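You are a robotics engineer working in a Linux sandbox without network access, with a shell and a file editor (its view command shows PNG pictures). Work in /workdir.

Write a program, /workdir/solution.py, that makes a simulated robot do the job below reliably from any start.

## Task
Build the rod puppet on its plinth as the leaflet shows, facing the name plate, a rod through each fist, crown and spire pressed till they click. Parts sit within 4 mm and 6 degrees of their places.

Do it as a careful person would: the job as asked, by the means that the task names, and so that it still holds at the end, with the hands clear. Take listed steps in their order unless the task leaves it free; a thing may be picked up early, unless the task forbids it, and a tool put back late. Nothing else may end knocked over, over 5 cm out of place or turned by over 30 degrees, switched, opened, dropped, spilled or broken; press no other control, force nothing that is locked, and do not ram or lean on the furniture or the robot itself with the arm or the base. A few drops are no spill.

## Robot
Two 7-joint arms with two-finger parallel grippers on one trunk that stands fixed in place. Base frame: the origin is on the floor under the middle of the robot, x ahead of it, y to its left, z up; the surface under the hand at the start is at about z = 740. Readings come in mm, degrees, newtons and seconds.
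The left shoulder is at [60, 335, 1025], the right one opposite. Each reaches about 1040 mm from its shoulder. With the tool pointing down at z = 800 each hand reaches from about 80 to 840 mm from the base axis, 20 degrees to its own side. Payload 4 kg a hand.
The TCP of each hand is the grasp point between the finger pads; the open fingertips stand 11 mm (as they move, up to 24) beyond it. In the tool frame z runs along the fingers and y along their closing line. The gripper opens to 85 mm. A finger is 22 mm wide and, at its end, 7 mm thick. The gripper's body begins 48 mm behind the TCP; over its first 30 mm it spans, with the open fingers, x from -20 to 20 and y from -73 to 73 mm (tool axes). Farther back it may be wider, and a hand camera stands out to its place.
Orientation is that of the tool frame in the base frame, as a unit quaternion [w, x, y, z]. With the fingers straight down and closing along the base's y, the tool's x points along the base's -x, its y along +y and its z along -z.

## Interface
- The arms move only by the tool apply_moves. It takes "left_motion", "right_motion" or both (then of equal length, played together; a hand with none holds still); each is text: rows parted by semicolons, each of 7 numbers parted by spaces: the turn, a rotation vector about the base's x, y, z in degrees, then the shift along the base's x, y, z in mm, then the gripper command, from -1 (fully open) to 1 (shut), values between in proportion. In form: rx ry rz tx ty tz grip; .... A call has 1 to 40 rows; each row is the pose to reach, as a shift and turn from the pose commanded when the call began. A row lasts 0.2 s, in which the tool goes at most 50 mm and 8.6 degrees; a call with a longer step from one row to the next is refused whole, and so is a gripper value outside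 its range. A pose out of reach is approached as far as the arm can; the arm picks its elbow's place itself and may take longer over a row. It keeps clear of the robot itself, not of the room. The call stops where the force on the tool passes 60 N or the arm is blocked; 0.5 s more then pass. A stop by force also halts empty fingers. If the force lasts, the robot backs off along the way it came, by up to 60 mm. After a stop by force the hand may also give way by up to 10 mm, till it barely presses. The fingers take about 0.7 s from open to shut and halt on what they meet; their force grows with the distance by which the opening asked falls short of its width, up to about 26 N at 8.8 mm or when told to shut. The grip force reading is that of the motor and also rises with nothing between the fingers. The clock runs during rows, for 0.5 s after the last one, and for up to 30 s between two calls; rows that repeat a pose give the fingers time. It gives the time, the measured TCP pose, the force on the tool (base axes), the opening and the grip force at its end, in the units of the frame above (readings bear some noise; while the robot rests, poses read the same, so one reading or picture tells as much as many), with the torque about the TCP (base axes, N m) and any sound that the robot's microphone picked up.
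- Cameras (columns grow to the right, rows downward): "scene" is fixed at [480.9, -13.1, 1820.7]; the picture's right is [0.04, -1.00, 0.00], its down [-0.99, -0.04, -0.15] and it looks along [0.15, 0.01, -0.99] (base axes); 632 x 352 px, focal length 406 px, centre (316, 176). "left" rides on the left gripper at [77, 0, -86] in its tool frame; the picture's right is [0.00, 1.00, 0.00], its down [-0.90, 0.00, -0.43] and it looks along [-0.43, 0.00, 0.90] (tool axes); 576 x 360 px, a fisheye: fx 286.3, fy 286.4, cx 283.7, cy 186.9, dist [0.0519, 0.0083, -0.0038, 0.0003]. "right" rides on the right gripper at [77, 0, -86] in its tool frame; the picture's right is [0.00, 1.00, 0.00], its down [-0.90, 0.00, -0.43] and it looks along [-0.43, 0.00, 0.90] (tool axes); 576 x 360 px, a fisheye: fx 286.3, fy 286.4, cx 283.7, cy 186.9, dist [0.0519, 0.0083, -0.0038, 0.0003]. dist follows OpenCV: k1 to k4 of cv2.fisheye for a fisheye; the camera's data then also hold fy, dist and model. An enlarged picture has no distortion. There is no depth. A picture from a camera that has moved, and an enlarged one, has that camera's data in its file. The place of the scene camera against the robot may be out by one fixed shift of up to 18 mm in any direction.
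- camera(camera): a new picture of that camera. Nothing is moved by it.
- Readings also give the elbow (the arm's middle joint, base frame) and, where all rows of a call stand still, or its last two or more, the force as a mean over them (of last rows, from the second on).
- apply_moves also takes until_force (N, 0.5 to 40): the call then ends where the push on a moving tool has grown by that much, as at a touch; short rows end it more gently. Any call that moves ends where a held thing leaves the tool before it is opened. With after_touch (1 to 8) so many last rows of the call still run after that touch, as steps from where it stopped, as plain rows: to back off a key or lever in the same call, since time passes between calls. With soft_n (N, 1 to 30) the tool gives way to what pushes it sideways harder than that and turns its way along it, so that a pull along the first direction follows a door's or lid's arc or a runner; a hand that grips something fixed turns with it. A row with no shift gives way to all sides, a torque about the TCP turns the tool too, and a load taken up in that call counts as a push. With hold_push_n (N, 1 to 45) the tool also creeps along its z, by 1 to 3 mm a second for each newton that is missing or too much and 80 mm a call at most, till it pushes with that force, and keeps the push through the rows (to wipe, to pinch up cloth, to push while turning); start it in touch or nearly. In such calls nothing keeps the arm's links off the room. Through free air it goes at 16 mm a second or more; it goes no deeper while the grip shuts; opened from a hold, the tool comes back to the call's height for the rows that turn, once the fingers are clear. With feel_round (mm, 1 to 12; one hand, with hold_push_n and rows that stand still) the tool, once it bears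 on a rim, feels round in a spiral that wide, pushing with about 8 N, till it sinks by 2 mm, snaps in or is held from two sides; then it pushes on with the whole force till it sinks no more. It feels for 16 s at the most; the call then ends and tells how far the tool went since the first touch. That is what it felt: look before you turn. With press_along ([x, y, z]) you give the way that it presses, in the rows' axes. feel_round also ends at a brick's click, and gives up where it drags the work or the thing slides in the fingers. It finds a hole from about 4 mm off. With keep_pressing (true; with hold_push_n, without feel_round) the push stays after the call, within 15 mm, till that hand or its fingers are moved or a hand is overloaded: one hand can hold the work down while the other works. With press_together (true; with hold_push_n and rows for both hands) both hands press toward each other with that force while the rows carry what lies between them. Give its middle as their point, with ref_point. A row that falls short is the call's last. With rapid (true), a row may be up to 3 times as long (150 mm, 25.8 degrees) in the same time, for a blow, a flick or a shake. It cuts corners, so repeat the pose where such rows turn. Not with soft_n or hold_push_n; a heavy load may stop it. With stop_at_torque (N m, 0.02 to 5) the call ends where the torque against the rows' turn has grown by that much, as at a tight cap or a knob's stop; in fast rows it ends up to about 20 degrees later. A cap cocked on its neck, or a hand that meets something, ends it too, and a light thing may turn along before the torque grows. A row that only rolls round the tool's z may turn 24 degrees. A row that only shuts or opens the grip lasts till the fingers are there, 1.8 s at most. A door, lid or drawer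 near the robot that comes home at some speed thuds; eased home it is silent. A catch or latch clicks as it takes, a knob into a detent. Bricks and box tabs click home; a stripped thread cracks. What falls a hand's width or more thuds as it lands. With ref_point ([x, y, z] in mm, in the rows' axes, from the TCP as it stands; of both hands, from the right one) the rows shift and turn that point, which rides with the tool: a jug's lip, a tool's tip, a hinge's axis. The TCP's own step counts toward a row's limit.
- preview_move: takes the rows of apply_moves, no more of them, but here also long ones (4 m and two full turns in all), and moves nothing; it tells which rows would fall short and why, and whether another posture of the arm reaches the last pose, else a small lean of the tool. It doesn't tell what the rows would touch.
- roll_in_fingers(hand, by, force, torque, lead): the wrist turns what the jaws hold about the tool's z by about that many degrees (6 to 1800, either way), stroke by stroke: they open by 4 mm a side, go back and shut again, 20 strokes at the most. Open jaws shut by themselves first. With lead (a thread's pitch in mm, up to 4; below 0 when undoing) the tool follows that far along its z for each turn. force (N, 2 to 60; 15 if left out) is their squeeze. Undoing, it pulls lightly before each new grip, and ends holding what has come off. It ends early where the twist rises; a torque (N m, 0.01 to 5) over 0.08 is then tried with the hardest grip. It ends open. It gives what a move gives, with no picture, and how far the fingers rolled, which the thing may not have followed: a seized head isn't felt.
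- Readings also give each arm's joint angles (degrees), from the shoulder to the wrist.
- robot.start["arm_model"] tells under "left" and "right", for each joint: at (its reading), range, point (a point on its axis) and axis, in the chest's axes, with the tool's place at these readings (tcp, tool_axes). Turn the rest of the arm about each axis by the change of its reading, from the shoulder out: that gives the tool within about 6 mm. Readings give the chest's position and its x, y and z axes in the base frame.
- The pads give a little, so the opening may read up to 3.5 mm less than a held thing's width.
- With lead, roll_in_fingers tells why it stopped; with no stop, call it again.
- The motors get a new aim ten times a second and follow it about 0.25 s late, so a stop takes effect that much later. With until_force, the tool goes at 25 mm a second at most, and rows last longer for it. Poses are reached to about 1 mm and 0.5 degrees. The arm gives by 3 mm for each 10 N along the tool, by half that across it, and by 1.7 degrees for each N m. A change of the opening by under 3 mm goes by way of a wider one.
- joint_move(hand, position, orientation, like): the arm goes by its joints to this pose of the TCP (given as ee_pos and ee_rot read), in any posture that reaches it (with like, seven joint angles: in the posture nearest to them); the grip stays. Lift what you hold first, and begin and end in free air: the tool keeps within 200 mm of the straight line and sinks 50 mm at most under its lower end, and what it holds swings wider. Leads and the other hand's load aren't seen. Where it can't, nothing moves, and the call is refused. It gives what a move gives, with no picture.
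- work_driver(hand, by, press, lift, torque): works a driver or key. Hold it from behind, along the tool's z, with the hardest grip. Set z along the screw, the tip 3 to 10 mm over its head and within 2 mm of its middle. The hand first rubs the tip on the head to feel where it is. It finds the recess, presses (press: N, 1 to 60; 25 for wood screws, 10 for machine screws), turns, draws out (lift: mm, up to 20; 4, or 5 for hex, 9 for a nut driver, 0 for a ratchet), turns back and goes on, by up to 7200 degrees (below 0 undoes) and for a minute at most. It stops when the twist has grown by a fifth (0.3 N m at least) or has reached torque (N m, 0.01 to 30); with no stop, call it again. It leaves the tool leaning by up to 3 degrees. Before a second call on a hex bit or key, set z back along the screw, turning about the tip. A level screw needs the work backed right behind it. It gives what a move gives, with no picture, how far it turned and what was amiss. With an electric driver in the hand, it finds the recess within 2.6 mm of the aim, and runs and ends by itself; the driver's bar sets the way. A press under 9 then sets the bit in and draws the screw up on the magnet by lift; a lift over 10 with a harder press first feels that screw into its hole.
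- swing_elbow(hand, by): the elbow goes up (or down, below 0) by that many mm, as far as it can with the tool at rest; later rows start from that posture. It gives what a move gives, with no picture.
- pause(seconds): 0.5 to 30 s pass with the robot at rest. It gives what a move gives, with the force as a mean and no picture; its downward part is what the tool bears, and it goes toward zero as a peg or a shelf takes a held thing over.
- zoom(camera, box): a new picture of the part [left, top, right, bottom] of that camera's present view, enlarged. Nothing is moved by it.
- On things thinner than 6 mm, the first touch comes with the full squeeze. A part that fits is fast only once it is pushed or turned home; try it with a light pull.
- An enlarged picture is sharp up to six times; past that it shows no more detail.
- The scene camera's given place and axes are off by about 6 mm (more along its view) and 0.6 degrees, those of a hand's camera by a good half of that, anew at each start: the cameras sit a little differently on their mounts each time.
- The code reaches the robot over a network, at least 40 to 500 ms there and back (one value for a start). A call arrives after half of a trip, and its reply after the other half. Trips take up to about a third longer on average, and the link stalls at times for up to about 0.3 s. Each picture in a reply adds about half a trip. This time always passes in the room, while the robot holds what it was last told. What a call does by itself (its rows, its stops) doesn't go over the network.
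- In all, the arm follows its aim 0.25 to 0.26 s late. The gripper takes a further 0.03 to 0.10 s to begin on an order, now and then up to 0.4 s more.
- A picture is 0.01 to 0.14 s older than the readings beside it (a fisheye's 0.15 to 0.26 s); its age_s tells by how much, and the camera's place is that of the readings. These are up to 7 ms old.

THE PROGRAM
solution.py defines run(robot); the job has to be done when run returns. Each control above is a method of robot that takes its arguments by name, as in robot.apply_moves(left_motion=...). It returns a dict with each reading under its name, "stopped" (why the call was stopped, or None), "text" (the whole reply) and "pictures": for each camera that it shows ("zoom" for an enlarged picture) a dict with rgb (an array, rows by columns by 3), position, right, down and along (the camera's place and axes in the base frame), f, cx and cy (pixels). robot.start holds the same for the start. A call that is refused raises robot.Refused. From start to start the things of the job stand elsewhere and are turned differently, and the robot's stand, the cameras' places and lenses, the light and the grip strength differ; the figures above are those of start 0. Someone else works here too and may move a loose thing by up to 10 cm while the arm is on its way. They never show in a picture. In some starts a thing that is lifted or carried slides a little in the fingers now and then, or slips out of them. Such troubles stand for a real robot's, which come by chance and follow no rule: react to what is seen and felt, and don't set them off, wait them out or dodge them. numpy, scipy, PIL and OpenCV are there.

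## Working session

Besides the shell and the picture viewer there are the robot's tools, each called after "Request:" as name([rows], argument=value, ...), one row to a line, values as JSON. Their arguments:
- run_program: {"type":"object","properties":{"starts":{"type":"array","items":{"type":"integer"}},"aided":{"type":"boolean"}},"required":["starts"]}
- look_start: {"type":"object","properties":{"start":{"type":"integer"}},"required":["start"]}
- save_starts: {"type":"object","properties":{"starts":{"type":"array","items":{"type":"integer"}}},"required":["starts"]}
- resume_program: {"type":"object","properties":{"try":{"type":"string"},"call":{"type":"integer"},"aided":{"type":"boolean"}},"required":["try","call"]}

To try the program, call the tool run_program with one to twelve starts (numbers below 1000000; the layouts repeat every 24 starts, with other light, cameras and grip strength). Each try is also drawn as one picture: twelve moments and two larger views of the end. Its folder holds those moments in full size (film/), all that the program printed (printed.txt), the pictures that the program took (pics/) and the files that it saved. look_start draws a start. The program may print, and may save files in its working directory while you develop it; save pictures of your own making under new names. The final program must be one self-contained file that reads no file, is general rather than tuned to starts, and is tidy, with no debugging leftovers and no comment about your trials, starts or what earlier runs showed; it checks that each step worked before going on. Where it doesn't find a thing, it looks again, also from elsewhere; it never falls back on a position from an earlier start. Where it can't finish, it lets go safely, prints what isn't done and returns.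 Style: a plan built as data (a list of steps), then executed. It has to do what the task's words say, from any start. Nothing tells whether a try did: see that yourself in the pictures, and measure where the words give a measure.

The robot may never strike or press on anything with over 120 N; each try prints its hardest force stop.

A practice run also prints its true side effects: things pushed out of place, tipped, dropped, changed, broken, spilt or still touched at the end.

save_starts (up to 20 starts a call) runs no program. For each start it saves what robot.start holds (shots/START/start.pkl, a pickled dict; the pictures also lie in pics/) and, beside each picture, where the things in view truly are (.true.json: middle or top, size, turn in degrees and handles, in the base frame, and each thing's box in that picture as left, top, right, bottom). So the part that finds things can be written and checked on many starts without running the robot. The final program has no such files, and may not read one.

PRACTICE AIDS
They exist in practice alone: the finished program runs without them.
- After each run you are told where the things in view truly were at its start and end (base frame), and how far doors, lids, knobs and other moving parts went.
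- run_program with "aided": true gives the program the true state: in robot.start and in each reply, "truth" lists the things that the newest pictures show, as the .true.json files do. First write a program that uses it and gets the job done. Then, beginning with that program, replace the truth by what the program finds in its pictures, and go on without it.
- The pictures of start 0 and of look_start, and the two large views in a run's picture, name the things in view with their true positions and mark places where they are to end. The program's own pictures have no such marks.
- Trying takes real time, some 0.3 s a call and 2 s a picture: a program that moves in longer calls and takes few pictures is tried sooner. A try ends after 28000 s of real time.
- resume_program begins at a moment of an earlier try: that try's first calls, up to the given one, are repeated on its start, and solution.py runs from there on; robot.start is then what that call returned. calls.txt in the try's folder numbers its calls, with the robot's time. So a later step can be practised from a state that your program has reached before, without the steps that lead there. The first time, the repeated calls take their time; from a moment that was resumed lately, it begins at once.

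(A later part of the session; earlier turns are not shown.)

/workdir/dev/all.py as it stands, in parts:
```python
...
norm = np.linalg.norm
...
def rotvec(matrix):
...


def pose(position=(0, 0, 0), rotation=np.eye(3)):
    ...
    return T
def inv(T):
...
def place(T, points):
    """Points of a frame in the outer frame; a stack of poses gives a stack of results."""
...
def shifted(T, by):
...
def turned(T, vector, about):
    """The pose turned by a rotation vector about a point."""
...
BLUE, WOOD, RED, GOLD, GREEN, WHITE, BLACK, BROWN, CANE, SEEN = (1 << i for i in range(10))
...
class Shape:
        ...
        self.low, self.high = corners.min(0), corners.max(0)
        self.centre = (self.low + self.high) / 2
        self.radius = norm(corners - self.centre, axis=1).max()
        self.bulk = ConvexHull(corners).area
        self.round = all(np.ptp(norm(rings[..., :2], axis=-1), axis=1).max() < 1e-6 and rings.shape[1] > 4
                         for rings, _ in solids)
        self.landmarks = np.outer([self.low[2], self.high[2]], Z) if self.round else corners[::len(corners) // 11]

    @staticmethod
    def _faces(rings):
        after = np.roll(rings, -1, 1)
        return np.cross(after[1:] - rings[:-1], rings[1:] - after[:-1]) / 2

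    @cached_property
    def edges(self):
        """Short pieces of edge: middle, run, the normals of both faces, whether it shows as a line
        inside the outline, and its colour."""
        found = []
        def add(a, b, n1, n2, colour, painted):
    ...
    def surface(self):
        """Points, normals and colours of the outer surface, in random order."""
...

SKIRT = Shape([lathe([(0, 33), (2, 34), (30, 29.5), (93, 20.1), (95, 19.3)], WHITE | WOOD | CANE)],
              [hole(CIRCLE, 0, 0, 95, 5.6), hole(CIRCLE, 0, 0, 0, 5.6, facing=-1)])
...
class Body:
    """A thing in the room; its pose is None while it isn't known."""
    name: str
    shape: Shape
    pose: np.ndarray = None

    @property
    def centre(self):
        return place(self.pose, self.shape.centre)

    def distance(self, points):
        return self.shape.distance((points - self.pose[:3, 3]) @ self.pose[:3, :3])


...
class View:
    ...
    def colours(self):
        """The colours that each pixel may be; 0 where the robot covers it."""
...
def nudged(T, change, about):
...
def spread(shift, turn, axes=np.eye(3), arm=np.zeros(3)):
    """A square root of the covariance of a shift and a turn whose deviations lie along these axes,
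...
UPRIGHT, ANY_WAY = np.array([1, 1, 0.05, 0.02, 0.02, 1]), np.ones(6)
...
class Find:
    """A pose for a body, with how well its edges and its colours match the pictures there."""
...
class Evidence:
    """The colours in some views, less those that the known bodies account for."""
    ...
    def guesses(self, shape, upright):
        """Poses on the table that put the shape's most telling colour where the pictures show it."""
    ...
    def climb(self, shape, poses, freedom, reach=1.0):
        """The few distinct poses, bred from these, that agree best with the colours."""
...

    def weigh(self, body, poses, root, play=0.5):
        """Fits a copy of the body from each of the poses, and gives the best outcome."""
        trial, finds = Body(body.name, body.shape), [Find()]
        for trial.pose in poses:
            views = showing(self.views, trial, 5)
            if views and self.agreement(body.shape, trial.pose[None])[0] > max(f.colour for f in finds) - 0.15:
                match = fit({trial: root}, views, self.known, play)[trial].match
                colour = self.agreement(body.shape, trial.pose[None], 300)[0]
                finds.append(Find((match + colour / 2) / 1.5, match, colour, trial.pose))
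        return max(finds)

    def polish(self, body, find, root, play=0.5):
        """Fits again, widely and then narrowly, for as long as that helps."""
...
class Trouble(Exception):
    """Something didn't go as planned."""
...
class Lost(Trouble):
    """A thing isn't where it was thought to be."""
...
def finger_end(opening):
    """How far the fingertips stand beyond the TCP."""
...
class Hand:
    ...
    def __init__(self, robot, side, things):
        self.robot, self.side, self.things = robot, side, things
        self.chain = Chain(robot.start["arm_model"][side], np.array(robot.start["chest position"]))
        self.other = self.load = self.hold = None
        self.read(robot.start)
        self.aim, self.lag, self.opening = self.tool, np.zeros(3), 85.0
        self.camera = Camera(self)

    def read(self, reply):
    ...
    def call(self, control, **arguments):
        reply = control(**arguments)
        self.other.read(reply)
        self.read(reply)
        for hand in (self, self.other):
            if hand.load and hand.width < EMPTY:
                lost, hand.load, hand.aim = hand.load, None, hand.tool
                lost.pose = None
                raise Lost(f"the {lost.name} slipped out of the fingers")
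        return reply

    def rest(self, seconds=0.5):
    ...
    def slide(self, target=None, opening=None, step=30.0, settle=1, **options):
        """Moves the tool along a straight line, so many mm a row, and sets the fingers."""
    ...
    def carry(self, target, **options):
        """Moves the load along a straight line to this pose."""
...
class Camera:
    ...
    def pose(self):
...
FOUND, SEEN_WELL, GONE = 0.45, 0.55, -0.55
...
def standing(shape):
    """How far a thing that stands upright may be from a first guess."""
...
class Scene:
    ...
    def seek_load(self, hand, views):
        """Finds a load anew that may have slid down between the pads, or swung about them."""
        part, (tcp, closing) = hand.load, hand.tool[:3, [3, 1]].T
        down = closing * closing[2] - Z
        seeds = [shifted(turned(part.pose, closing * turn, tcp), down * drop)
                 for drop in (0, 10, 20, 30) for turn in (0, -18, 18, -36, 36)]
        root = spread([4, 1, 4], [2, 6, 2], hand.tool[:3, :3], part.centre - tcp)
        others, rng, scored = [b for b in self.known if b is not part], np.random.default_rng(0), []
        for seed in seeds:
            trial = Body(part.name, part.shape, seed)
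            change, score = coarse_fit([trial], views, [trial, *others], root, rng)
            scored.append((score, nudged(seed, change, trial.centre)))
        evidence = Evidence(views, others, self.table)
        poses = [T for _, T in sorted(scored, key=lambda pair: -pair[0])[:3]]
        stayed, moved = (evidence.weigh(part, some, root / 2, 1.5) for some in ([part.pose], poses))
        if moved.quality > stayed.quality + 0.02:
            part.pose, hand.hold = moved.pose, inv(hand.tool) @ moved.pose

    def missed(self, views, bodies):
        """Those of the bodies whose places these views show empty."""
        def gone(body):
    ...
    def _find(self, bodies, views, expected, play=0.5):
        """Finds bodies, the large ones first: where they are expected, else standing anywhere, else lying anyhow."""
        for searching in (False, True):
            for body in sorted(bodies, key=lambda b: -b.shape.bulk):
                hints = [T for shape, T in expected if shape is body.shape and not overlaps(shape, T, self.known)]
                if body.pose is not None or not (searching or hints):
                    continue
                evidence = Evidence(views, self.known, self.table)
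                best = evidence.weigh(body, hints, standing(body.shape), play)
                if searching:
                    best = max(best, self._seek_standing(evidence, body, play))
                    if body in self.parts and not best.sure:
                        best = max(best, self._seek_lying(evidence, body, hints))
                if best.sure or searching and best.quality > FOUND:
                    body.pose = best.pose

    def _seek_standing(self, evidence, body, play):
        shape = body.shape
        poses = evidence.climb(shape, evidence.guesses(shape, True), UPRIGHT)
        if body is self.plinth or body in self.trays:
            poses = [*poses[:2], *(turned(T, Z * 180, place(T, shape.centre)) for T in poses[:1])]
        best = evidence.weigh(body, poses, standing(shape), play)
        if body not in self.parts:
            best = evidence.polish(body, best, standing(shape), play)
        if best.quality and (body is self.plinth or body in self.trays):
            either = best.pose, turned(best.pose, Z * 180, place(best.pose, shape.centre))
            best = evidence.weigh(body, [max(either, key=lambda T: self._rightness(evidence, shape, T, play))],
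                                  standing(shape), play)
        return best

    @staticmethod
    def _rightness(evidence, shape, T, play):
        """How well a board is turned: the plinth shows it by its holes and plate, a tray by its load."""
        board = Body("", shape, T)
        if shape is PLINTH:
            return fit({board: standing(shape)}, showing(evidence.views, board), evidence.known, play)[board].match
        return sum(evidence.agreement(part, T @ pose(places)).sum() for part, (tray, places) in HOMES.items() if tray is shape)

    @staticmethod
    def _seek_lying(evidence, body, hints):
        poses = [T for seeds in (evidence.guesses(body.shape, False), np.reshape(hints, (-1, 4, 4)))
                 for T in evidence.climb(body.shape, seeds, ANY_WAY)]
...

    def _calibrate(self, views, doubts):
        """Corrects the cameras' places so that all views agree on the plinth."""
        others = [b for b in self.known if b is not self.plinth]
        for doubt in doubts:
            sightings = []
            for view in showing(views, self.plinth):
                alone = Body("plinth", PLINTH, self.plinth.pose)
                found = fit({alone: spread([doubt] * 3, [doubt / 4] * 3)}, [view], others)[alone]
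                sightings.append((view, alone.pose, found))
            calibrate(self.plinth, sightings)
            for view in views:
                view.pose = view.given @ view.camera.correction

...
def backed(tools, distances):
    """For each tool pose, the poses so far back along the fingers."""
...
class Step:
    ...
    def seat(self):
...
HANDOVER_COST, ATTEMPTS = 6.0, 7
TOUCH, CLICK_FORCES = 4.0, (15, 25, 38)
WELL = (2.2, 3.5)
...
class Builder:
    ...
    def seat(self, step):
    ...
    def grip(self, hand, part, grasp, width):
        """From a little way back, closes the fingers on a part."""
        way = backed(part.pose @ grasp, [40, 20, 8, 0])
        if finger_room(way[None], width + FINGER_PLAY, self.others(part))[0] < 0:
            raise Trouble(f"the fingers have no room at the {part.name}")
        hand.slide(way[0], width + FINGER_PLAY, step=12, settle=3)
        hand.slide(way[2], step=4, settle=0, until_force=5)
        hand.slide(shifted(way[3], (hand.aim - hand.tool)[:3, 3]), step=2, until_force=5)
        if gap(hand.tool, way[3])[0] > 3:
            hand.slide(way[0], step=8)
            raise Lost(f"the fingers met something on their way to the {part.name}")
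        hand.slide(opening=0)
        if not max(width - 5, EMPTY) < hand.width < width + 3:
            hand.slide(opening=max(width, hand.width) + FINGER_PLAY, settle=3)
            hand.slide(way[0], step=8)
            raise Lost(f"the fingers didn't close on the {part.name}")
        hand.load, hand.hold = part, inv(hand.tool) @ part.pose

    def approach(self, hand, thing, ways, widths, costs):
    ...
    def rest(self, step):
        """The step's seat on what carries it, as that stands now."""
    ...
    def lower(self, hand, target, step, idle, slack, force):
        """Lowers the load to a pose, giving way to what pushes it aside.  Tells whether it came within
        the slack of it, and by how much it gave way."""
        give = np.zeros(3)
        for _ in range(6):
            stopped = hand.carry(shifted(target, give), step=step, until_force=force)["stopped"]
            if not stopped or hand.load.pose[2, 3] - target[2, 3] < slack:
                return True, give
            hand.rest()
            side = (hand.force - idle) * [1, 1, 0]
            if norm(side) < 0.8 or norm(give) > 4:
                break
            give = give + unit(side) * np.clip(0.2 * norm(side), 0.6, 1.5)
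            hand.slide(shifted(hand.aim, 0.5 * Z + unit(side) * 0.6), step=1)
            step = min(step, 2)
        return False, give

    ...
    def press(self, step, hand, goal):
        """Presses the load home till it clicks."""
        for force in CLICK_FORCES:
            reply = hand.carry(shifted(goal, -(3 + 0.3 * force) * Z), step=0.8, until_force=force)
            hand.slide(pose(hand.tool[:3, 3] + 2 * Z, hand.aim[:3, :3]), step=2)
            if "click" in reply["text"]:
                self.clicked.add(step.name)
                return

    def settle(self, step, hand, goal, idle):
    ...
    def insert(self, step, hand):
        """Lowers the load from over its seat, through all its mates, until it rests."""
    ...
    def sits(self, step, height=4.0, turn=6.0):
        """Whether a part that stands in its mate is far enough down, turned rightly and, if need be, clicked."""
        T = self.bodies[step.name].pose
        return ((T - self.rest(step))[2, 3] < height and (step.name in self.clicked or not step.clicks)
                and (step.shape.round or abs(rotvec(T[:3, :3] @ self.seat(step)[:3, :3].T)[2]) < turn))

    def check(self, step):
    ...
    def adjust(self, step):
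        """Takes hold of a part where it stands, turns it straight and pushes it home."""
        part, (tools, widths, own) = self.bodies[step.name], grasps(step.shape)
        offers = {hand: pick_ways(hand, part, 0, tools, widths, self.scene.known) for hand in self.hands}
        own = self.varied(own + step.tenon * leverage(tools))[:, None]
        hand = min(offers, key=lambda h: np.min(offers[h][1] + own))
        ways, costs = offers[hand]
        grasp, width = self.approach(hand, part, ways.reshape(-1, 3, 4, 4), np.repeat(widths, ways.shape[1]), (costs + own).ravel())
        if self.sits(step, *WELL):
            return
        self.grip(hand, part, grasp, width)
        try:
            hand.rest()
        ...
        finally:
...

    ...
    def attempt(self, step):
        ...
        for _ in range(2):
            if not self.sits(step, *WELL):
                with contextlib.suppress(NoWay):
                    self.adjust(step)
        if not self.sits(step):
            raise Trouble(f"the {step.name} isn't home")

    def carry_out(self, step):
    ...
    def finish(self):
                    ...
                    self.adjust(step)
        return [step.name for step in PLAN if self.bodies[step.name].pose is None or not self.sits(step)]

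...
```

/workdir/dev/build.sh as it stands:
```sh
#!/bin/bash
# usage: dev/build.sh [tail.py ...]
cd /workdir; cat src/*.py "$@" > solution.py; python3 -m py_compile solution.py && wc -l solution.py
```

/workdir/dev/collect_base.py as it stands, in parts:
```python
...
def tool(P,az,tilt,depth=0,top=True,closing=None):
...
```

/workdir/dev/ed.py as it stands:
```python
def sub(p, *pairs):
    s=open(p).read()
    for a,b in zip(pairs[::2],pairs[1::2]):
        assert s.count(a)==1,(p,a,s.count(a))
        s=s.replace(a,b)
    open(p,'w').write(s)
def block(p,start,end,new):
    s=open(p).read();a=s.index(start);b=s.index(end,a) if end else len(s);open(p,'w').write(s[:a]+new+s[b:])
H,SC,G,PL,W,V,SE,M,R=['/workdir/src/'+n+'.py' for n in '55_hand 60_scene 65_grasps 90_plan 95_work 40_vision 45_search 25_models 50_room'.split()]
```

```bash
cd /workdir; cat dev/replay.py dev/t25.py dev/t24.py dev/t23.py dev/lib.py; ls runs/*/visits*.pkl | tr '\n' ' '; du -sh runs; df -h . | tail -1
```

```text
# replays a recorded survey offline: replay.py RUN [visits file]
from fake import *
def replay(run,name='visits.pkl',verbose=True,hook=None):
    run=f'runs/{run}' if '_' in run else rundir(run);n=int(run.split('start')[1])
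    rec=pickle.load(open(f'{run}/{name}','rb'));robot=Fake(n%24)
    sc=Scene(robot,[Body(s.name,s.shape) for s in PLAN]);cams={h.side:h.camera for h in sc.hands}
    for h in sc.hands: h.go=lambda *a,**k:0;h.camera.name=h.side
    visits=iter(rec['visits'])
    sc._pictures=lambda *a:[unpack(d,cams) for d in next(visits,[])]
    T=[x for x in truth_of(n%24) if x['name'] in NAMES];bids=[]
    def err(body,P):
        c=[x for x in T if globals()[NAMES[x['name']]] is body.shape]
        if P is None: return 999
        if not c:
            if body in sc.trays: return norm((true_trays(T)[1-sc.trays.index(body)].pose-P)[:3,3])
            return 0
        return min(norm(place(P,body.shape.centre)-x['centre']) for x in c)
    weigh=Evidence.weigh
    def spy(ev,body,poses,root,play=.5):
        f=weigh(ev,body,poses,root,play)
        if f.quality>.2: bids.append((body.name,'lying' if root[3,3]>3 else 'stand',f'{f.quality:.2f}({f.match:.2f},{f.colour:.2f})',round(err(body,f.pose)),f))
        return f
    Evidence.weigh=spy;t=time.time()
    if hook: hook(sc)
    try: sc.survey()
    except Lost as e: print(e)
    Evidence.weigh=weigh
    if verbose:
        print(run,f'{time.time()-t:.0f}s missing',[b.name for b in sc.things if b.pose is None],'errors',{b.name:round(err(b,b.pose)) for b in sc.known if err(b,b.pose)>3})
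        print('  true ',*[f'{a}/{b[0]} {q}' for a,b,q,e,f in bids if e<15 and not f.sure],sep=', ')
        print('  false',*[f'{a}/{b[0]} {q} ({e})' for a,b,q,e,f in bids if e>=15 and f.quality>.35],sep=', ')
    return sc,bids
if __name__=='__main__':
    for a in sys.argv[1:]: replay(*a.split(':'))
from replay import *
import lib
run=sys.argv[1];T=[x for x in truth_of(int(run.split('start')[1])%24) if x['name']=='upper arm' and x['tilt']>10]
g=Evidence.guesses;c=Evidence.climb
def near(P): return [np.sort(norm(place(P,UPPER_ARM.centre)-x['centre'],axis=1))[:1].round() for x in T] if len(P) else None
def guesses(s,shape,up):
    P=g(s,shape,up)
    if shape is UPPER_ARM:
        print('guesses',up,len(P),near(P),[s.overhang(np.array(x['centre'])).round() for x in T],len(s.views))
        if not up: pickle.dump((s.maps,),open('/tmp/maps.pkl','wb'));ims=[]
        if not up:
            p=np.array(T[0]['centre'])
            for v,m in sorted(zip(s.views,s.maps),key=lambda a:-a[0].lens['f']/norm(p-a[0].eye)*a[0].holds(a[0].project(p),30))[:6]:
                r=int(70*v.lens['f']/norm(p-v.eye));ims.append(np.vstack([cv2.resize(cv2.getRectSubPix(i,(2*r,2*r),tuple(v.project(p).tolist())),(200,200)) for i in (v.rgb,label_image(v.colours),label_image(m))]))
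            cv2.imwrite('dev/t.png',np.hstack(ims)[...,::-1])
    return P
def climb(s,shape,P,*a):
    Q=c(s,shape,P,*a)
    if shape is UPPER_ARM and len(Q): print('climb',near(Q),s.agreement(shape,Q),s.misfit(shape,Q))
    return Q
Evidence.guesses=guesses;Evidence.climb=climb
replay(run)
from t23 import *
robot,b,sc=restore('021_start25',6)
A=load('runs/021_start25/visits2.pkl')['after']
for x in sc.things: x.pose=A[x.name]
tools,widths,own=grasps(UPPER_ARM);print(len(tools))
for part in [p for p in sc.loose if p.shape is UPPER_ARM]:
    at=part.pose@tools;bodies=[x for x in sc.known if x is not part];h=sc.hands[1]
    ways=np.stack([backed(at,[BACK_OFF])[:,0],at,shifted(at,65*Z)],1)
    r=h.reaches(ways);f1=finger_room(raised(at,[0,8,20,40]),widths,bodies);f2=finger_room(backed(at,[0,8,20,40,65]),widths+10,bodies);e=h.efforts(ways)[0].min(1)
    print(part.centre,'reach',r.sum(),'room',(f1>1).sum(),(f2>1).sum(),'all',(r&(f1>1)&(f2>1)).sum(),'effort',np.isfinite(e).sum(),(np.isfinite(e)&(f1>1)&(f2>1)).sum())
    for i in np.argsort(-np.minimum(f1,f2))[:8]: print(tools[i,:3,3].round(),at[i,:3,2],widths[i].round(),f1[i].round(1),f2[i].round(1),r[i],e[i].round(1), bounds_clearance(at[i,:3,3]).round())
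from fake import *
def restore(run,k):
    run=f'runs/{run}';robot=Fake(int(run.split('start')[1])%24);b=Builder(robot);sc=b.scene;st=load(f'{run}/state_{k:02}.pkl')
    for x in sc.things+[sc.unseen]: x.pose=st['poses'][x.name]
    sc.built=[b.bodies[n] for n in st['built']];sc.table=st['table'];return robot,b,sc
if __name__=='__main__':
  for run,k,side,q,look in (('017_start8',7,0,[-24,54,-12,79,-58,93,66],None),('017_start23',4,1,[-36,29,-55,75,-30,71,80],None)):
    robot,b,sc=restore(run,k);h=sc.hands[side];print(h.chain.limits.tolist())
    d=load(f'runs/{run}/looks/*.pkl');step=PLAN[k];part=b.bodies[step.name]
    import re
    g=[l for l in open(f'runs/{run}/log.txt') if 'grasp at' in l][-1];p,z,y=[np.array(x.split(),float) for x in re.findall(r'\[([^]]*)\]',g)[:3]];w=float(re.search(r'w=([0-9.]+)',g)[1])
    G=pose(p,axes_from(z,y));sc.park(h.other);T=backed(h.chain.forward(np.array(q,float))[0],[-65])[0];Q=h.chain.postures(T);q=Q[norm(Q-q,axis=1).argmin()]
    robot.set(h.side,T,q);robot.r[h.side+'_width']=w;h.load=part;h.hold=inv(G);h.read(robot.r);h.aim=h.tool
    ways,costs=(v[0] for v in b.placings(step,h,G[None],[w]));print(costs,'now',q.round(),h.clearance(h.q,h.tool))
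    for i,qq,_ in itertools.islice(h.choices(ways,costs,4,h.other.spheres()),6):
        t=time.time();r=h._route(qq[0],*WIDE_BERTH);r2=h._route(qq[0],*NARROW_BERTH);print(qq[0].round(),h.clearance(qq[0]),r and len(r),r2 and len(r2),round(time.time()-t,1))
import os;os.environ["OMP_NUM_THREADS"]=os.environ["OPENBLAS_NUM_THREADS"]="1"
import glob,pickle,time,sys,json
sys.path.insert(0,'/workdir/dev')
from tile import tile
exec(compile(''.join(open(f).read() for f in sorted(glob.glob('/workdir/src/*.py'))),'/workdir/dev/all.py','exec'))
open('/workdir/dev/all.py','w').write(''.join(open(f).read() for f in sorted(glob.glob('/workdir/src/*.py'))))
def load(f): return pickle.load(open(sorted(glob.glob(f))[-1],'rb'))
def overlay(view,bodies,others=(),s=1,rot180=False,crop=None):
    im=cv2.resize(view.rgb,None,fx=s,fy=s,interpolation=cv2.INTER_CUBIC)
    for b in bodies:
        P=outline(b,view,[*bodies,*others],count=300)[0]
        if not len(P): continue
        for u,v in (view.project(P)+.5)*s-.5:
            if 0<=u<im.shape[1] and 0<=v<im.shape[0]: cv2.circle(im,(int(u*16),int(v*16)),14,(0,255,255),-1,cv2.LINE_AA,4)
    return np.ascontiguousarray(im[::-1,::-1]) if rot180 else im
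class Cam0:
    def __init__(s,name,c=np.eye(4)): s.name=name;s.correction=c;s.hand=name!='scene'
def unpack(d,cams=None):
    p=dict(d['picture']);p['rgb']=cv2.imdecode(p['rgb'],1)
    c=cams[d['camera']] if cams else Cam0(d['camera'],d['correction'])
    v=View(p,c,d['screens'].astype(float));v.tag=d.get('tag');v.truth=d.get('truth');v.d=d;return v
def survey(s):
    cams={n:Cam0(n) for n in('left','right','scene')}
    V=[unpack(d,cams) for d in load(f'runs/*_start{s}/survey.pkl')['views']]
    for c in cams.values(): Camera.balance(c,V)
    return V,cams

NAMES={'puppet plinth':'PLINTH','centre rod':'CENTRE_ROD','carved skirt':'SKIRT','carved belt':'BELT','painted torso':'TORSO','gilt back wing':'WING','gilt collar':'COLLAR','white-faced head':'HEAD','upper arm':'UPPER_ARM','forearm':'FOREARM','hand rod':'HAND_ROD','gilt crown':'CROWN','crown spire':'SPIRE'}
def true_list(V):
    seen={}
    for v in V:
        for x in v.truth or []:
            if x['name'] in NAMES: seen[x['name']+str(x['centre'])]=x
    return list(seen.values())
def true_body(x):
    S=globals()[NAMES[x['name']]];R=rot(Z*(x['yaw']+(0 if x['name']=='upper armX' else 0)))
    return Body(x['name'],S,pose(np.array(x['centre'])-R@S.centre,R))
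SURV=[0,3,9,10,12,14,15,17,19]
np.set_printoptions(suppress=True,linewidth=200,precision=2)
def whiskers(view,bodies,others=(),s=2,gain=10,size=None,rot180=False,gam=.75):
    """residuals drawn gain times too long"""
    im=cv2.resize((255*(view.rgb/255.)**gam).astype('u1'),None,fx=s,fy=s,interpolation=cv2.INTER_CUBIC);allp=[]
    for b in bodies:
        p=Probe(b,view,[*bodies,*others],1.5)
        if not len(p.points): continue
        o,t=p.peaks(.6);allp.append(p.pixels)
        for a,c,w in list(zip((p.pixels+.5)*s-.5,p.across*o[:,None]*s*gain,t))[::2]:
            A=tuple((a*16).astype(int).tolist())
            if w>.3 and gain: cv2.line(im,A,tuple(((a+c)*16).astype(int).tolist()),(255,0,255),1,cv2.LINE_AA,4)
            cv2.circle(im,A,16,(0,255,255) if w>.3 else (255,0,0),-1,cv2.LINE_AA,4)
    if allp:
        q=np.vstack(allp)*s;m=(q.min(0)+q.max(0))/2;h=max(q.max(0)-q.min(0))/2*1.15+6
        im=cv2.getRectSubPix(im,(int(2*h),int(2*h)),tuple(m.tolist()))
    if size: im=cv2.resize(im,(size,size),interpolation=cv2.INTER_AREA)
    return np.ascontiguousarray(im[::-1,::-1]) if rot180 else im
def survey2(s):
    V,cams=survey(s);d=pickle.load(open('/workdir/dev/survey_poses.pkl','rb'))[s]
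    for n,c in cams.items(): c.correction=d['cams'][n]
    for v in V: v.pose=v.given@v.camera.correction
    return V,cams,[Body(n,globals()[NAMES[n]],T) for n,T in d['bodies']]
from scipy.optimize import least_squares
def triangulate(views,pix,x0=(800,0,800)):
    return least_squares(lambda P:np.concatenate([v.project(P)-np.array(p) for v,p in zip(views,pix)]),np.array(x0,float)).x
def true_trays(T):
    g=lambda n:[x for x in T if x['name']==n]
    r=g('centre rod')[0];R=rot(Z*r['yaw']);a=Body('body tray',BODY_TRAY,pose(np.r_[r['centre'][:2],740]-R@[85,42,0],R))
    h=g('hand rod');R=rot(Z*h[0]['yaw']);c=np.mean([x['centre'][:2] for x in h],0)
    return [a,Body('limb tray',LIMB_TRAY,pose(np.r_[c,740]-R@[-52.5,62,0],R))]

def label_image(c):
    col={BLUE:(0,90,255),WOOD:(255,170,110),RED:(255,0,0),GOLD:(255,255,0),GREEN:(0,200,0),WHITE:(255,255,255),BLACK:(20,20,20),BROWN:(120,50,0),CANE:(255,0,255)}
    im=np.zeros(c.shape+(3,));n=np.zeros(c.shape+(1,))
    for k,v in col.items(): m=c&k>0;im[m]+=v;n[m]+=1
    im=im/np.maximum(n,1);im[n[...,0]==0]=(0,255,255);im[c==0]=128;return im.astype('u1')
def rundir(s): return sorted(glob.glob(f'/workdir/runs/*_start{s}'))[-1]
SHAPES={**{s.name:s.shape for s in PLAN},'plinth':PLINTH,'leaflet':LEAFLET,'limb tray':LIMB_TRAY,'body tray':BODY_TRAY}
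def scene_cams(run):
    """cameras with colour tables from the recorded survey"""
    cams={n:Cam0(n) for n in('left','right')};V=[unpack(d,cams) for vs in pickle.load(open(run+'/visits.pkl','rb'))['visits'] for d in vs]
    for c in cams.values(): Camera.balance(c,V)
    return cams,V
def get_look(run,n,cams):
    d=pickle.load(open(f'{run}/looks/{n:03}.pkl','rb'))
    for v in d['views']: cams[v['camera']].correction=v['correction']
    V=[unpack(v,cams) for v in d['views']];B={k:Body(k,SHAPES[k],T) for k,T in d['before'].items()}
    return V,B,d
def rectify(view,T,u=X,v=Z,o=(0,0,0),box=(-50,50,-16,96),k=7,grid=10,body=None,gam=.8):
    """the view on a plane of a frame, with a mm grid"""
    a,b=np.meshgrid(np.arange(box[0],box[1],1/k),np.arange(box[3],box[2],-1/k));P=place(T,(np.array(o)+a[...,None]*u+b[...,None]*v).reshape(-1,3))
    im=cv2.remap((255*(view.rgb/255.)**gam).astype('u1'),view.project(P).reshape(*a.shape,2).astype('f4'),None,cv2.INTER_CUBIC);g=im.copy()
    for x in range(-300,300,grid):
        c=int((x-box[0])*k);cv2.line(g,(c,0),(c,9999),(255,255,255),1);cv2.putText(im,str(x),(c+2,12),0,.4,(255,0,255))
        c=int((box[3]-x)*k);cv2.line(g,(0,c),(9999,c),(255,255,255),1);cv2.putText(im,str(x),(2,c-2),0,.4,(255,0,255))
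    im=cv2.addWeighted(im,.75,g,.25,0)
    if body is not None:
        P=outline(body,view,[body])[0];e=place(inv(T),view.eye)-o;P=place(inv(T),P)-o;n=np.cross(u,v);P=e+(P-e)*((e@n)/((e-P)@n))[:,None]
        for x,y in zip((P@u-box[0])*k,(box[3]-P@v)*k): cv2.circle(im,(int(x*16),int(y*16)),16,(0,255,255),-1,cv2.LINE_AA,4)
    return im
runs/014_start19/visits.pkl runs/014_start9/visits.pkl runs/015_start5/visits.pkl runs/015_start9/visits.pkl runs/016_start3/visits.pkl runs/016_start3/visits2.pkl runs/016_start9/visits.pkl runs/016_start9/visits2.pkl runs/017_start0/visits.pkl runs/017_start11/visits.pkl runs/017_start2/visits.pkl runs/017_start23/visits.pkl runs/017_start8/visits.pkl runs/017_start9/visits.pkl runs/017_start9/visits2.pkl runs/017_start9/visits3.pkl runs/021_start25/visits.pkl runs/021_start25/visits2.pkl runs/021_start25/visits3.pkl runs/021_start25/visits4.pkl runs/021_start27/visits.pkl runs/021_start27/visits2.pkl runs/021_start27/visits3.pkl runs/021_start29/visits.pkl runs/021_start29/visits2.pkl runs/021_start29/visits3.pkl runs/021_start33/visits.pkl runs/021_start33/visits2.pkl runs/021_start41/visits.pkl runs/021_start44/visits.pkl runs/021_start44/visits2.pkl runs/021_start44/visits3.pkl 2.4G	runs
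/dev/vda        252G  4.1G   78G   5% /
```

```bash
cd /workdir; cat dev/smoke.py dev/fake.py dev/par.sh dev/arms.py
```

```text
# plans the whole job on a kinematic robot with perfect vision
from fake import *
import lib,traceback
n=int(sys.argv[1]);robot=Fake(n);b=Builder(robot);sc=b.scene;set_truth(sc,n)
def locate(spreads,views): return {x:Fit(1,100,np.eye(6),np.eye(6)*.1,x.centre) for x in spreads}
sc.locate=locate;sc.missed=lambda *a:[];sc.pictures=lambda *a:[]
sc.survey=lambda *a:None;sc.seek_load=lambda *a:None
Evidence.weigh=lambda s,b,P,*a:Find(1,1,1,P[0])
st=b.slide_tray
def slide(tray,T):log.append(f'TRAY {(T-tray.pose)[:2,3].round()} {rotvec(T[:3,:3]@tray.pose[:3,:3].T)[2]:.0f}');st(tray,T)
b.slide_tray=slide
for h in sc.hands: sc.park(h)
log=[]
grip=b.grip
def g(hand,part,grasp,width,*a,**k):
    robot.grip=width;log.append(f"{hand.side[0]} at{grasp[:3,3].round(0)} z{grasp[:3,2].round(1)} y{grasp[:3,1].round(1)} w{width:.0f}".replace('. ',' ').replace('  ',' '));return grip(hand,part,grasp,width,*a,**k)
b.grip=g
lib.ATTEMPTS=3;b.check=lambda s:setattr(b.bodies[s.name],"pose",b.seat(s))
att=b.attempt
def attempt(step):
    try: att(step)
    except Trouble as e: print('   ',type(e).__name__,'>'.join(f'{f.name}:{f.lineno}' for f in traceback.extract_tb(e.__traceback__)[2:]));raise
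b.attempt=attempt
only=[int(a) for a in sys.argv[2].split(',')] if len(sys.argv)>2 else range(15)
for k,step in enumerate(PLAN):
    if k>max(only): break
    if k not in only:
        [sc.park(h) for h in sc.hands if norm(h.tool[:2,3]-sc.plinth.pose[:2,3])<250];p=b.bodies[step.name];p.pose=b.seat(step);sc.built.append(p);continue
    t=time.time();t0=robot.r['time_s'];log.clear()
    try: b.carry_out(step)
    except Trouble as e:
        print('FAILED',e);p=b.bodies[step.name];p.pose=b.seat(step);sc.built.append(p)
        for h in sc.hands:h.load=None
    print(f"{n} {step.name:16} cpu {time.time()-t:3.0f} sim {robot.r['time_s']-t0:4.0f}",' | '.join(log),flush=True)
import resource;print('total',robot.r['time_s'],'cpu',time.process_time(),'mem',resource.getrusage(0).ru_maxrss//1024)
# kinematic stand-in for the robot, to try planning offline
from lib import *
class Fake:
    class Refused(Exception): pass
    def __init__(s,n):
        s.start=load(f'shots/{n}/start.pkl');s.r=dict(s.start);s.ch={k:Chain(s.start['arm_model'][k],np.array(s.start['chest position'])) for k in('left','right')};s.r.update(time_s=0,stopped=None,text='click');s.moves=0;s.grip=None
    def set(s,side,T,q):
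        x,y,z,w=Rotation.from_matrix(T[:3,:3]).as_quat();s.r={**s.r,side+'_ee_pos':T[:3,3].round(1).tolist(),side+'_ee_rot':[w,x,y,z],side+'_joint angles':list(q)}
    def joint_move(s,hand,position,orientation,like):
        w,x,y,z=orientation;s.r['time_s']+=1+abs(np.array(like)-s.r[hand+'_joint angles']).max()/18;s.moves+=1
        s.set(hand,pose(position,Rotation.from_quat([x,y,z,w]).as_matrix()),like);return s.r
    def pause(s,seconds):s.r['time_s']+=seconds;return s.r
    def camera(s,camera):return s.r
    def zoom(s,camera,box):return {**s.r,'pictures':{'zoom':s.start['pictures'][camera]}}
    def apply_moves(s,**k):
        side=next(a[:-7] for a in k if a.endswith('motion'));rows=k[side+'_motion'].split(';');r=np.array(rows[-1].split(),float)
        w,x,y,z=s.r[side+'_ee_rot'];T=pose(np.array(s.r[side+'_ee_pos'])+r[3:6],rot(r[:3])@Rotation.from_quat([x,y,z,w]).as_matrix())
        Q=s.ch[side].postures(T);q=Q[norm(Q-s.r[side+'_joint angles'],axis=1).argmin()];s.set(side,T,q);s.r['time_s']+=.2*len(rows)+.5
        o=42.5*(1-r[6]);s.r[side+'_width']=o if o>0 else (s.r[side+'_width'] if s.shut(side) else s.grip);s.r[side+'_shut']=o==0
        return s.r
    def shut(s,side): return s.r.get(side+'_shut')
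def truth_of(n):
    seen={}
    for f in glob.glob(f'shots/{n}/pics/*.true.json'):
        for x in json.load(open(f))['things']: seen[x['name']+str(x['centre'])]=x
    return list(seen.values())
def set_truth(scene,n):
    T=truth_of(n);rng=np.random.default_rng(n)
    for x in T:
        if x['name'] not in NAMES: continue
        t=true_body(x);b=next(b for b in scene.things if b.shape is t.shape and b.pose is None)
        if x['tilt']>10:
            R=rot(Z*x['yaw'])@rests(t.shape)[rng.integers(300)];p=np.array(x['centre'])-R@t.shape.centre
            p[2]=(740 if x['foot_top_z'][0]<752 else 760)-(t.shape.cloud@R[2]).min();t.pose=pose(p,R)
        b.pose=t.pose
    a,b=true_trays(T);scene.trays[1].pose,scene.trays[0].pose=a.pose,b.pose
    scene.leaflet.pose=load('runs/015_start9/scene.pkl')['leaflet'] if 0 else LEAF
    scene.unseen.pose=None
    scene.table=ConvexHull(np.array([[420,-560],[1100,-660],[1200,480],[520,600.]])).equations
LEAF=pose([909,-59,740],rot(Z*-99))
#!/bin/bash
# usage: par.sh STEPS starts...
steps=$1; shift; cd /workdir; printf '%s\n' "$@" | xargs -P2 -I{} sh -c "timeout 500 python3 dev/smoke.py {} $steps > /tmp/sm{}.txt 2>&1"; for s in "$@"; do grep -v ^total /tmp/sm$s.txt | sed 's/-0 /0 /g; s/\[ /[/g; s/  */ /g; s/\.\]/]/g'; done
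# usage: arms.py RUN visitsfile : crops of the survey views round the true upper arms, with the found outlines
from fake import *
def show(run,name='visits.pkl',what='upper arm',n=5,size=250,out='dev/t.png',half=75):
    run=f'runs/{run}';rec=pickle.load(open(f'{run}/{name}','rb'));cams={k:Cam0(k) for k in('left','right')}
    V=[]
    for vs in rec['visits']:
        for d in vs: V.append(unpack(d))
    T=[x for x in truth_of(int(run.split('start')[1])%24) if x['name']==what]
    B=[Body(k,SHAPES[k],P) for k,P in rec['after'].items() if P is not None]
    rows=[]
    for x in T:
        c=np.array(x['centre']);ims=[]
        for v in sorted(V,key=lambda v:-v.lens['f']/norm(c-v.eye)*v.holds(v.project(c),30))[:n]:
            s=size/(2*half*v.lens['f']/norm(c-v.eye));v.rgb=(255*(v.lens['rgb']/255.)**.75).astype('u1')
            im=overlay(v,[b for b in B if b.shape is globals()[NAMES[what]]],[b for b in B if b.shape is not globals()[NAMES[what]]],s=s)
            im=cv2.getRectSubPix(im,(size,size),tuple((v.project(c)*s).tolist()));ims.append(im[::-1,::-1] if v.pose[2,1]>0 else im)
        rows.append(np.hstack(ims));print(x['centre'],x['tilt'],[round(norm(b.centre-c),1) for b in B if b.shape is globals()[NAMES[what]]])
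    cv2.imwrite(out,np.vstack(rows)[...,::-1])
if __name__=='__main__': show(*sys.argv[1:])
```

```bash
cd /workdir; cat > /tmp/e1.py <<'EOF'
import sys; sys.path.insert(0,'/workdir/dev')
from ed import *
sub(H,"""        self.other = self.load = self.hold = None
""","""        self.other = self.load = self.hold = None
        self.clicked = False
""","""        self.other.read(reply)
        self.read(reply)
        for hand""","""        self.other.read(reply)
        self.read(reply)
        self.clicked |= any(sound in str(reply.get("heard")) for sound in ("snap", "click"))
        for hand""","""    @property
    def obstacles(self):""","""    def spans(self, shape, T):
        \"\"\"Whether a shape at this pose just fills the gap between the pads.\"\"\"
        x, y, z = place(inv(self.tool) @ T, shape.surface[0][:3000]).T
        y = y[(abs(x) < 12) & (abs(z - finger_end(self.width) + 18) < 19)]
        return all(abs(np.max(side * y, initial=-9) - self.width / 2 - 0.8) < 3.5 for side in (-1, 1))

    @property
    def obstacles(self):""")
sub(SC,"""            scored.append((score, nudged(seed, change, trial.centre)))
        evidence = Evidence(views, others, self.table)
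        poses = [T for _, T in sorted(scored, key=lambda pair: -pair[0])[:3]]
        stayed, moved = (evidence.weigh(part, some, root / 2, 1.5) for some in ([part.pose], poses))
        if moved.quality > stayed.quality + 0.02:
            part.pose, hand.hold = moved.pose, inv(hand.tool) @ moved.pose
""","""            scored.append((score, nudged(seed, change, trial.centre)))
        evidence = Evidence(views, others, self.table)
        poses = [T for _, T in sorted(scored, key=lambda pair: -pair[0]) if hand.spans(part.shape, T)][:3]
        stayed, slid = (evidence.weigh(part, some, root / 2, 1.5) for some in ([part.pose], poses))
        if slid.quality > stayed.quality and hand.spans(part.shape, slid.pose):
            way = norm(place(slid.pose - part.pose, part.shape.landmarks), axis=1).mean()
            if slid.quality > stayed.quality + min(0.02 + 0.004 * way, 0.09):
                part.pose, hand.hold = slid.pose, inv(hand.tool) @ slid.pose
""")
sub(M,"(95, 19.3)], WHITE | WOOD | CANE)","(95, 19.3)], WHITE | WOOD | CANE | BROWN)")
sub(W,"TOUCH, CLICK_FORCES = 4.0, (15, 25, 38)","TOUCH, CLICK_FORCES = 4.0, (12, 20, 30)",
"""        way = backed(part.pose @ grasp, [40, 20, 8, 0])
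""","""        way, missed = backed(part.pose @ grasp, [40, 20, 8, 0]), Trouble if part is hand.other.load else Lost
""","""raise Lost(f"the fingers met something""","""raise missed(f"the fingers met something""",
"""raise Lost(f"the fingers didn't close""","""raise missed(f"the fingers didn't close""",
"""        hand.load, hand.hold = part, inv(hand.tool) @ part.pose
""","""        hand.load, hand.hold, hand.clicked = part, inv(hand.tool) @ part.pose, False
""","if norm(side) < 0.8 or norm(give) > 4:","if norm(side) < 2.2 or norm(give) > 4:",
"""            reply = hand.carry(shifted(goal, -(3 + 0.3 * force) * Z), step=0.8, until_force=force)
            hand.slide(pose(hand.tool[:3, 3] + 2 * Z, hand.aim[:3, :3]), step=2)
            if "click" in reply["text"]:
                self.clicked.add(step.name)
                return
""","""            if not hand.clicked:
                hand.carry(shifted(goal, -(3 + 0.8 * force) * Z), step=0.9, until_force=force)
                hand.slide(pose(hand.tool[:3, 3] + 2 * Z, hand.aim[:3, :3]), step=2)
        if hand.clicked:
            self.clicked.add(step.name)
""",
"""        \"\"\"Whether a part that stands in its mate is far enough down, turned rightly and, if need be, clicked.\"\"\"
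        T = self.bodies[step.name].pose
        return ((T - self.rest(step))[2, 3] < height and (step.name in self.clicked or not step.clicks)
                and (step.shape.round or abs(rotvec(T[:3, :3] @ self.seat(step)[:3, :3].T)[2]) < turn))
""","""        \"\"\"Whether a part that stands in its mate is far enough down and turned rightly.\"\"\"
        T = self.bodies[step.name].pose
        return ((T - self.rest(step))[2, 3] < height
                and (step.shape.round or abs(rotvec(T[:3, :3] @ self.seat(step)[:3, :3].T)[2]) < turn))

    def home(self, step, *limits):
        return self.sits(step, *limits) and (step.name in self.clicked or not step.clicks)
""","""        if self.sits(step, *WELL):
            return
""","""        if self.home(step, *WELL):
            return
""","""            if not self.sits(step, *WELL):
                with contextlib.suppress(NoWay):
                    self.adjust(step)
        if not self.sits(step):
            raise Trouble(f"the {step.name} isn't home")
""","""            if not self.home(step, *WELL):
                with contextlib.suppress(NoWay):
                    self.adjust(step)
        if not self.sits(step) or not self.home(step) and self.doubts < 2:
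            raise Trouble(f"the {step.name} isn't home")
""","if self.bodies[step.name].pose is None or not self.sits(step)]","if self.bodies[step.name].pose is None or not self.home(step)]")
sub(SE,"""    def weigh(self, body, poses, root, play=0.5):""","""    def leads(self, shape, upright):
        \"\"\"Sets of likely poses for a shape, each time from other parts of the table than before.\"\"\"
        seeds = self.guesses(shape, upright)
        for _ in range(4):
            if len(poses := self.climb(shape, seeds, UPRIGHT if upright else ANY_WAY)):
                yield poses
                ways = norm(place(seeds, shape.centre)[:, None] - place(poses, shape.centre), axis=-1)
                seeds = seeds[ways.min(1) > 40 + shape.radius]

    def weigh(self, body, poses, root, play=0.5):""")
block(SC,"                if searching:\n                    best = max(best, self._seek_standing","    @staticmethod\n    def _rightness",'''                if searching:
                    best = max(best, self._seek(evidence, body, hints, play))
                if best.sure or searching and best.quality > FOUND:
                    body.pose = best.pose

    def _seek(self, evidence, body, hints, play):
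        """The best place for a body in the parts of the table that show its colours."""
        best, shape = Find(), body.shape
        lying = evidence.leads(shape, False) if body in self.parts else ()
        for standing_poses, lying_poses in itertools.zip_longest(evidence.leads(shape, True), lying, fillvalue=()):
            best = max(best, self._fit_standing(evidence, body, standing_poses, play))
            if body in self.parts and not best.sure:
                poses, hints = [*lying_poses, *evidence.climb(shape, np.reshape(hints, (-1, 4, 4)), ANY_WAY)], []
                best = max(best, evidence.polish(body, evidence.weigh(body, poses, spread(2, 5)), spread(1.5, 4)))
            if best.sure or best.quality > (0.6 if body in self.parts else FOUND):
                break
        return best

    def _fit_standing(self, evidence, body, poses, play):
        shape = body.shape
        if body is self.plinth or body in self.trays:
            poses = [*poses[:2], *(turned(T, Z * 180, place(T, shape.centre)) for T in poses[:1])]
        best = evidence.weigh(body, poses, standing(shape), play)
        if body not in self.parts:
            best = evidence.polish(body, best, standing(shape), play)
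        if best.quality and (body is self.plinth or body in self.trays):
            either = best.pose, turned(best.pose, Z * 180, place(best.pose, shape.centre))
            best = evidence.weigh(body, [max(either, key=lambda T: self._rightness(evidence, shape, T, play))],
                                  standing(shape), play)
        return best

''')
block(SC,"    @staticmethod\n    def _seek_lying","    def _calibrate","")
EOF
python3 /tmp/e1.py && dev/build.sh dev/tail.py && echo '{"attempts":4,"state":"/workdir/runs/021_start33/state_13.pkl"}' > dev/dev.json; (timeout 500 python3 dev/replay.py 021_start25 > /tmp/r25.txt 2>&1 &) ; timeout 500 python3 dev/replay.py 021_start29; sleep 20; cat /tmp/r25.txt
```

```text
2558 solution.py
runs/021_start29 80s missing [] errors {}
  true 
  false
runs/021_start25 89s missing [] errors {'left forearm': 3, 'right hand rod': 3}
  true , leaflet/s 0.49(0.46,0.56), limb tray/s 0.64(0.71,0.48), limb tray/s 0.64(0.72,0.49), limb tray/s 0.64(0.72,0.49), limb tray/s 0.64(0.72,0.49), crown/s 0.55(0.66,0.33), crown/l 0.54(0.67,0.30), crown/l 0.54(0.66,0.30), crown/l 0.55(0.67,0.30)
  false
```

```bash
cd /workdir; cat > /tmp/e2.py <<'EOF'
import sys; sys.path.insert(0,'/workdir/dev')
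from ed import *
block(SC,"        best, shape = Find(), body.shape\n        lying","    def _fit_standing",'''        best, shape = Find(), body.shape
        upright, lying = evidence.leads(shape, True), evidence.leads(shape, False)
        for _ in range(4):
            best = max(best, self._fit_standing(evidence, body, next(upright, ()), play))
            if body in self.parts and not best.sure:
                poses, hints = [*next(lying, ()), *evidence.climb(shape, np.reshape(hints, (-1, 4, 4)), ANY_WAY)], []
                best = max(best, evidence.polish(body, evidence.weigh(body, poses, spread(2, 5)), spread(1.5, 4)))
            if best.sure or best.quality > (0.6 if body in self.parts else FOUND):
                break
        return best

''')
sub(SE,"""        for _ in range(4):
            if len(poses := self.climb(shape, seeds, UPRIGHT if upright else ANY_WAY)):
                yield poses
                ways = norm(place(seeds, shape.centre)[:, None] - place(poses, shape.centre), axis=-1)
                seeds = seeds[ways.min(1) > 40 + shape.radius]
""","""        while len(poses := self.climb(shape, seeds, UPRIGHT if upright else ANY_WAY)):
            yield poses
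            ways = norm(place(seeds, shape.centre)[:, None] - place(poses, shape.centre), axis=-1)
            seeds = seeds[ways.min(1) > 40 + shape.radius]
""")
EOF
python3 /tmp/e2.py && dev/build.sh dev/tail.py
```

```text
2557 solution.py
```

Request:
resume_program(try="021_start33", call=929, aided=true)

```text
start 33: the program ran to its end; ended at 1960 s after 115 calls; force stops 0; side effects: none; picture: runs/022_start33/film.png
truly, at the start (base frame, mm): puppet plinth middle [710.0, -63.0, 755.0], turned -100.0 degrees; centre rod middle [819.0, 116.0, 872.0], turned -103.0 degrees; carved skirt middle [608.0, 113.0, 787.0], turned -87.0 degrees; carved belt middle [514.0, -41.0, 747.0], turned -121.0 degrees; painted torso middle [785.0, 273.0, 790.0], turned -103.0 degrees; gilt back wing middle [853.0, 262.0, 799.0], turned -103.0 degrees; gilt collar middle [578.0, 297.0, 746.0], turned 46.0 degrees; white-faced head middle [746.0, 175.0, 793.0], turned -103.0 degrees; upper arm middle [760.0, -448.0, 795.0], turned -111.0 degrees; forearm middle [743.0, -286.0, 776.0], turned -111.0 degrees; hand rod middle [828.0, -319.0, 860.0], turned -111.0 degrees; upper arm middle [685.0, -419.0, 795.0], turned -111.0 degrees; forearm middle [721.0, -342.0, 776.0], turned -111.0 degrees; hand rod middle [805.0, -379.0, 860.0], turned -111.0 degrees; gilt crown middle [483.0, -125.0, 760.0], turned 54.0 degrees; crown spire middle [547.0, -341.0, 756.0], turned 126.0 degrees
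truly, at the end (base frame, mm): puppet plinth middle [710.0, -63.0, 755.0], turned -100.0 degrees; centre rod middle [724.0, -66.0, 857.0], turned -133.0 degrees; carved skirt middle [724.0, -66.0, 817.0], turned -99.0 degrees; carved belt middle [725.0, -65.0, 872.0], turned 138.0 degrees; painted torso middle [735.0, -69.0, 909.0], turned -109.0 degrees; gilt back wing middle [884.0, 89.0, 751.0], turned -67.0 degrees; gilt collar middle [609.0, 238.0, 746.0], turned 52.0 degrees; white-faced head middle [720.0, -66.0, 980.0], turned -100.0 degrees; upper arm middle [741.0, -19.0, 915.0], turned 71.0 degrees; forearm middle [668.0, -131.0, 779.0], turned 147.0 degrees; hand rod middle [566.0, -68.0, 745.0], turned -178.0 degrees; upper arm middle [711.0, -104.0, 914.0], turned -109.0 degrees; forearm middle [753.0, 8.0, 779.0], turned -143.0 degrees; hand rod middle [683.0, 17.0, 848.0], turned -70.0 degrees; gilt crown middle [724.0, -66.0, 1023.0], turned -18.0 degrees; crown spire middle [724.0, -66.0, 1049.0], turned 159.0 degrees
^^
  File "solution.py", line 2421, in run
    off = builder.finish()
  File "solution.py", line 2400, in finish
    if not self.sits(step, 3, 4.5):
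           ~~~~~~~~~^^^^^^^^^^^^^^
  File "solution.py", line 2307, in sits
    return ((T - self.rest(step))[2, 3] < height
                 ~~~~~~~~~^^^^^^
  File "solution.py", line 2147, in rest
    return carrier.pose @ inv(SEATS[carrier.name]) @ step.seat
           ~~~~~~~~~~~~~^~~~~~~~~~~~~~~~~~~~~~~~~~
ValueError: matmul: Input operand 0 does not have enough dimensions (has 0, gufunc core with signature (n?,k),(k,m?)->(n?,m?) requires 1)
```

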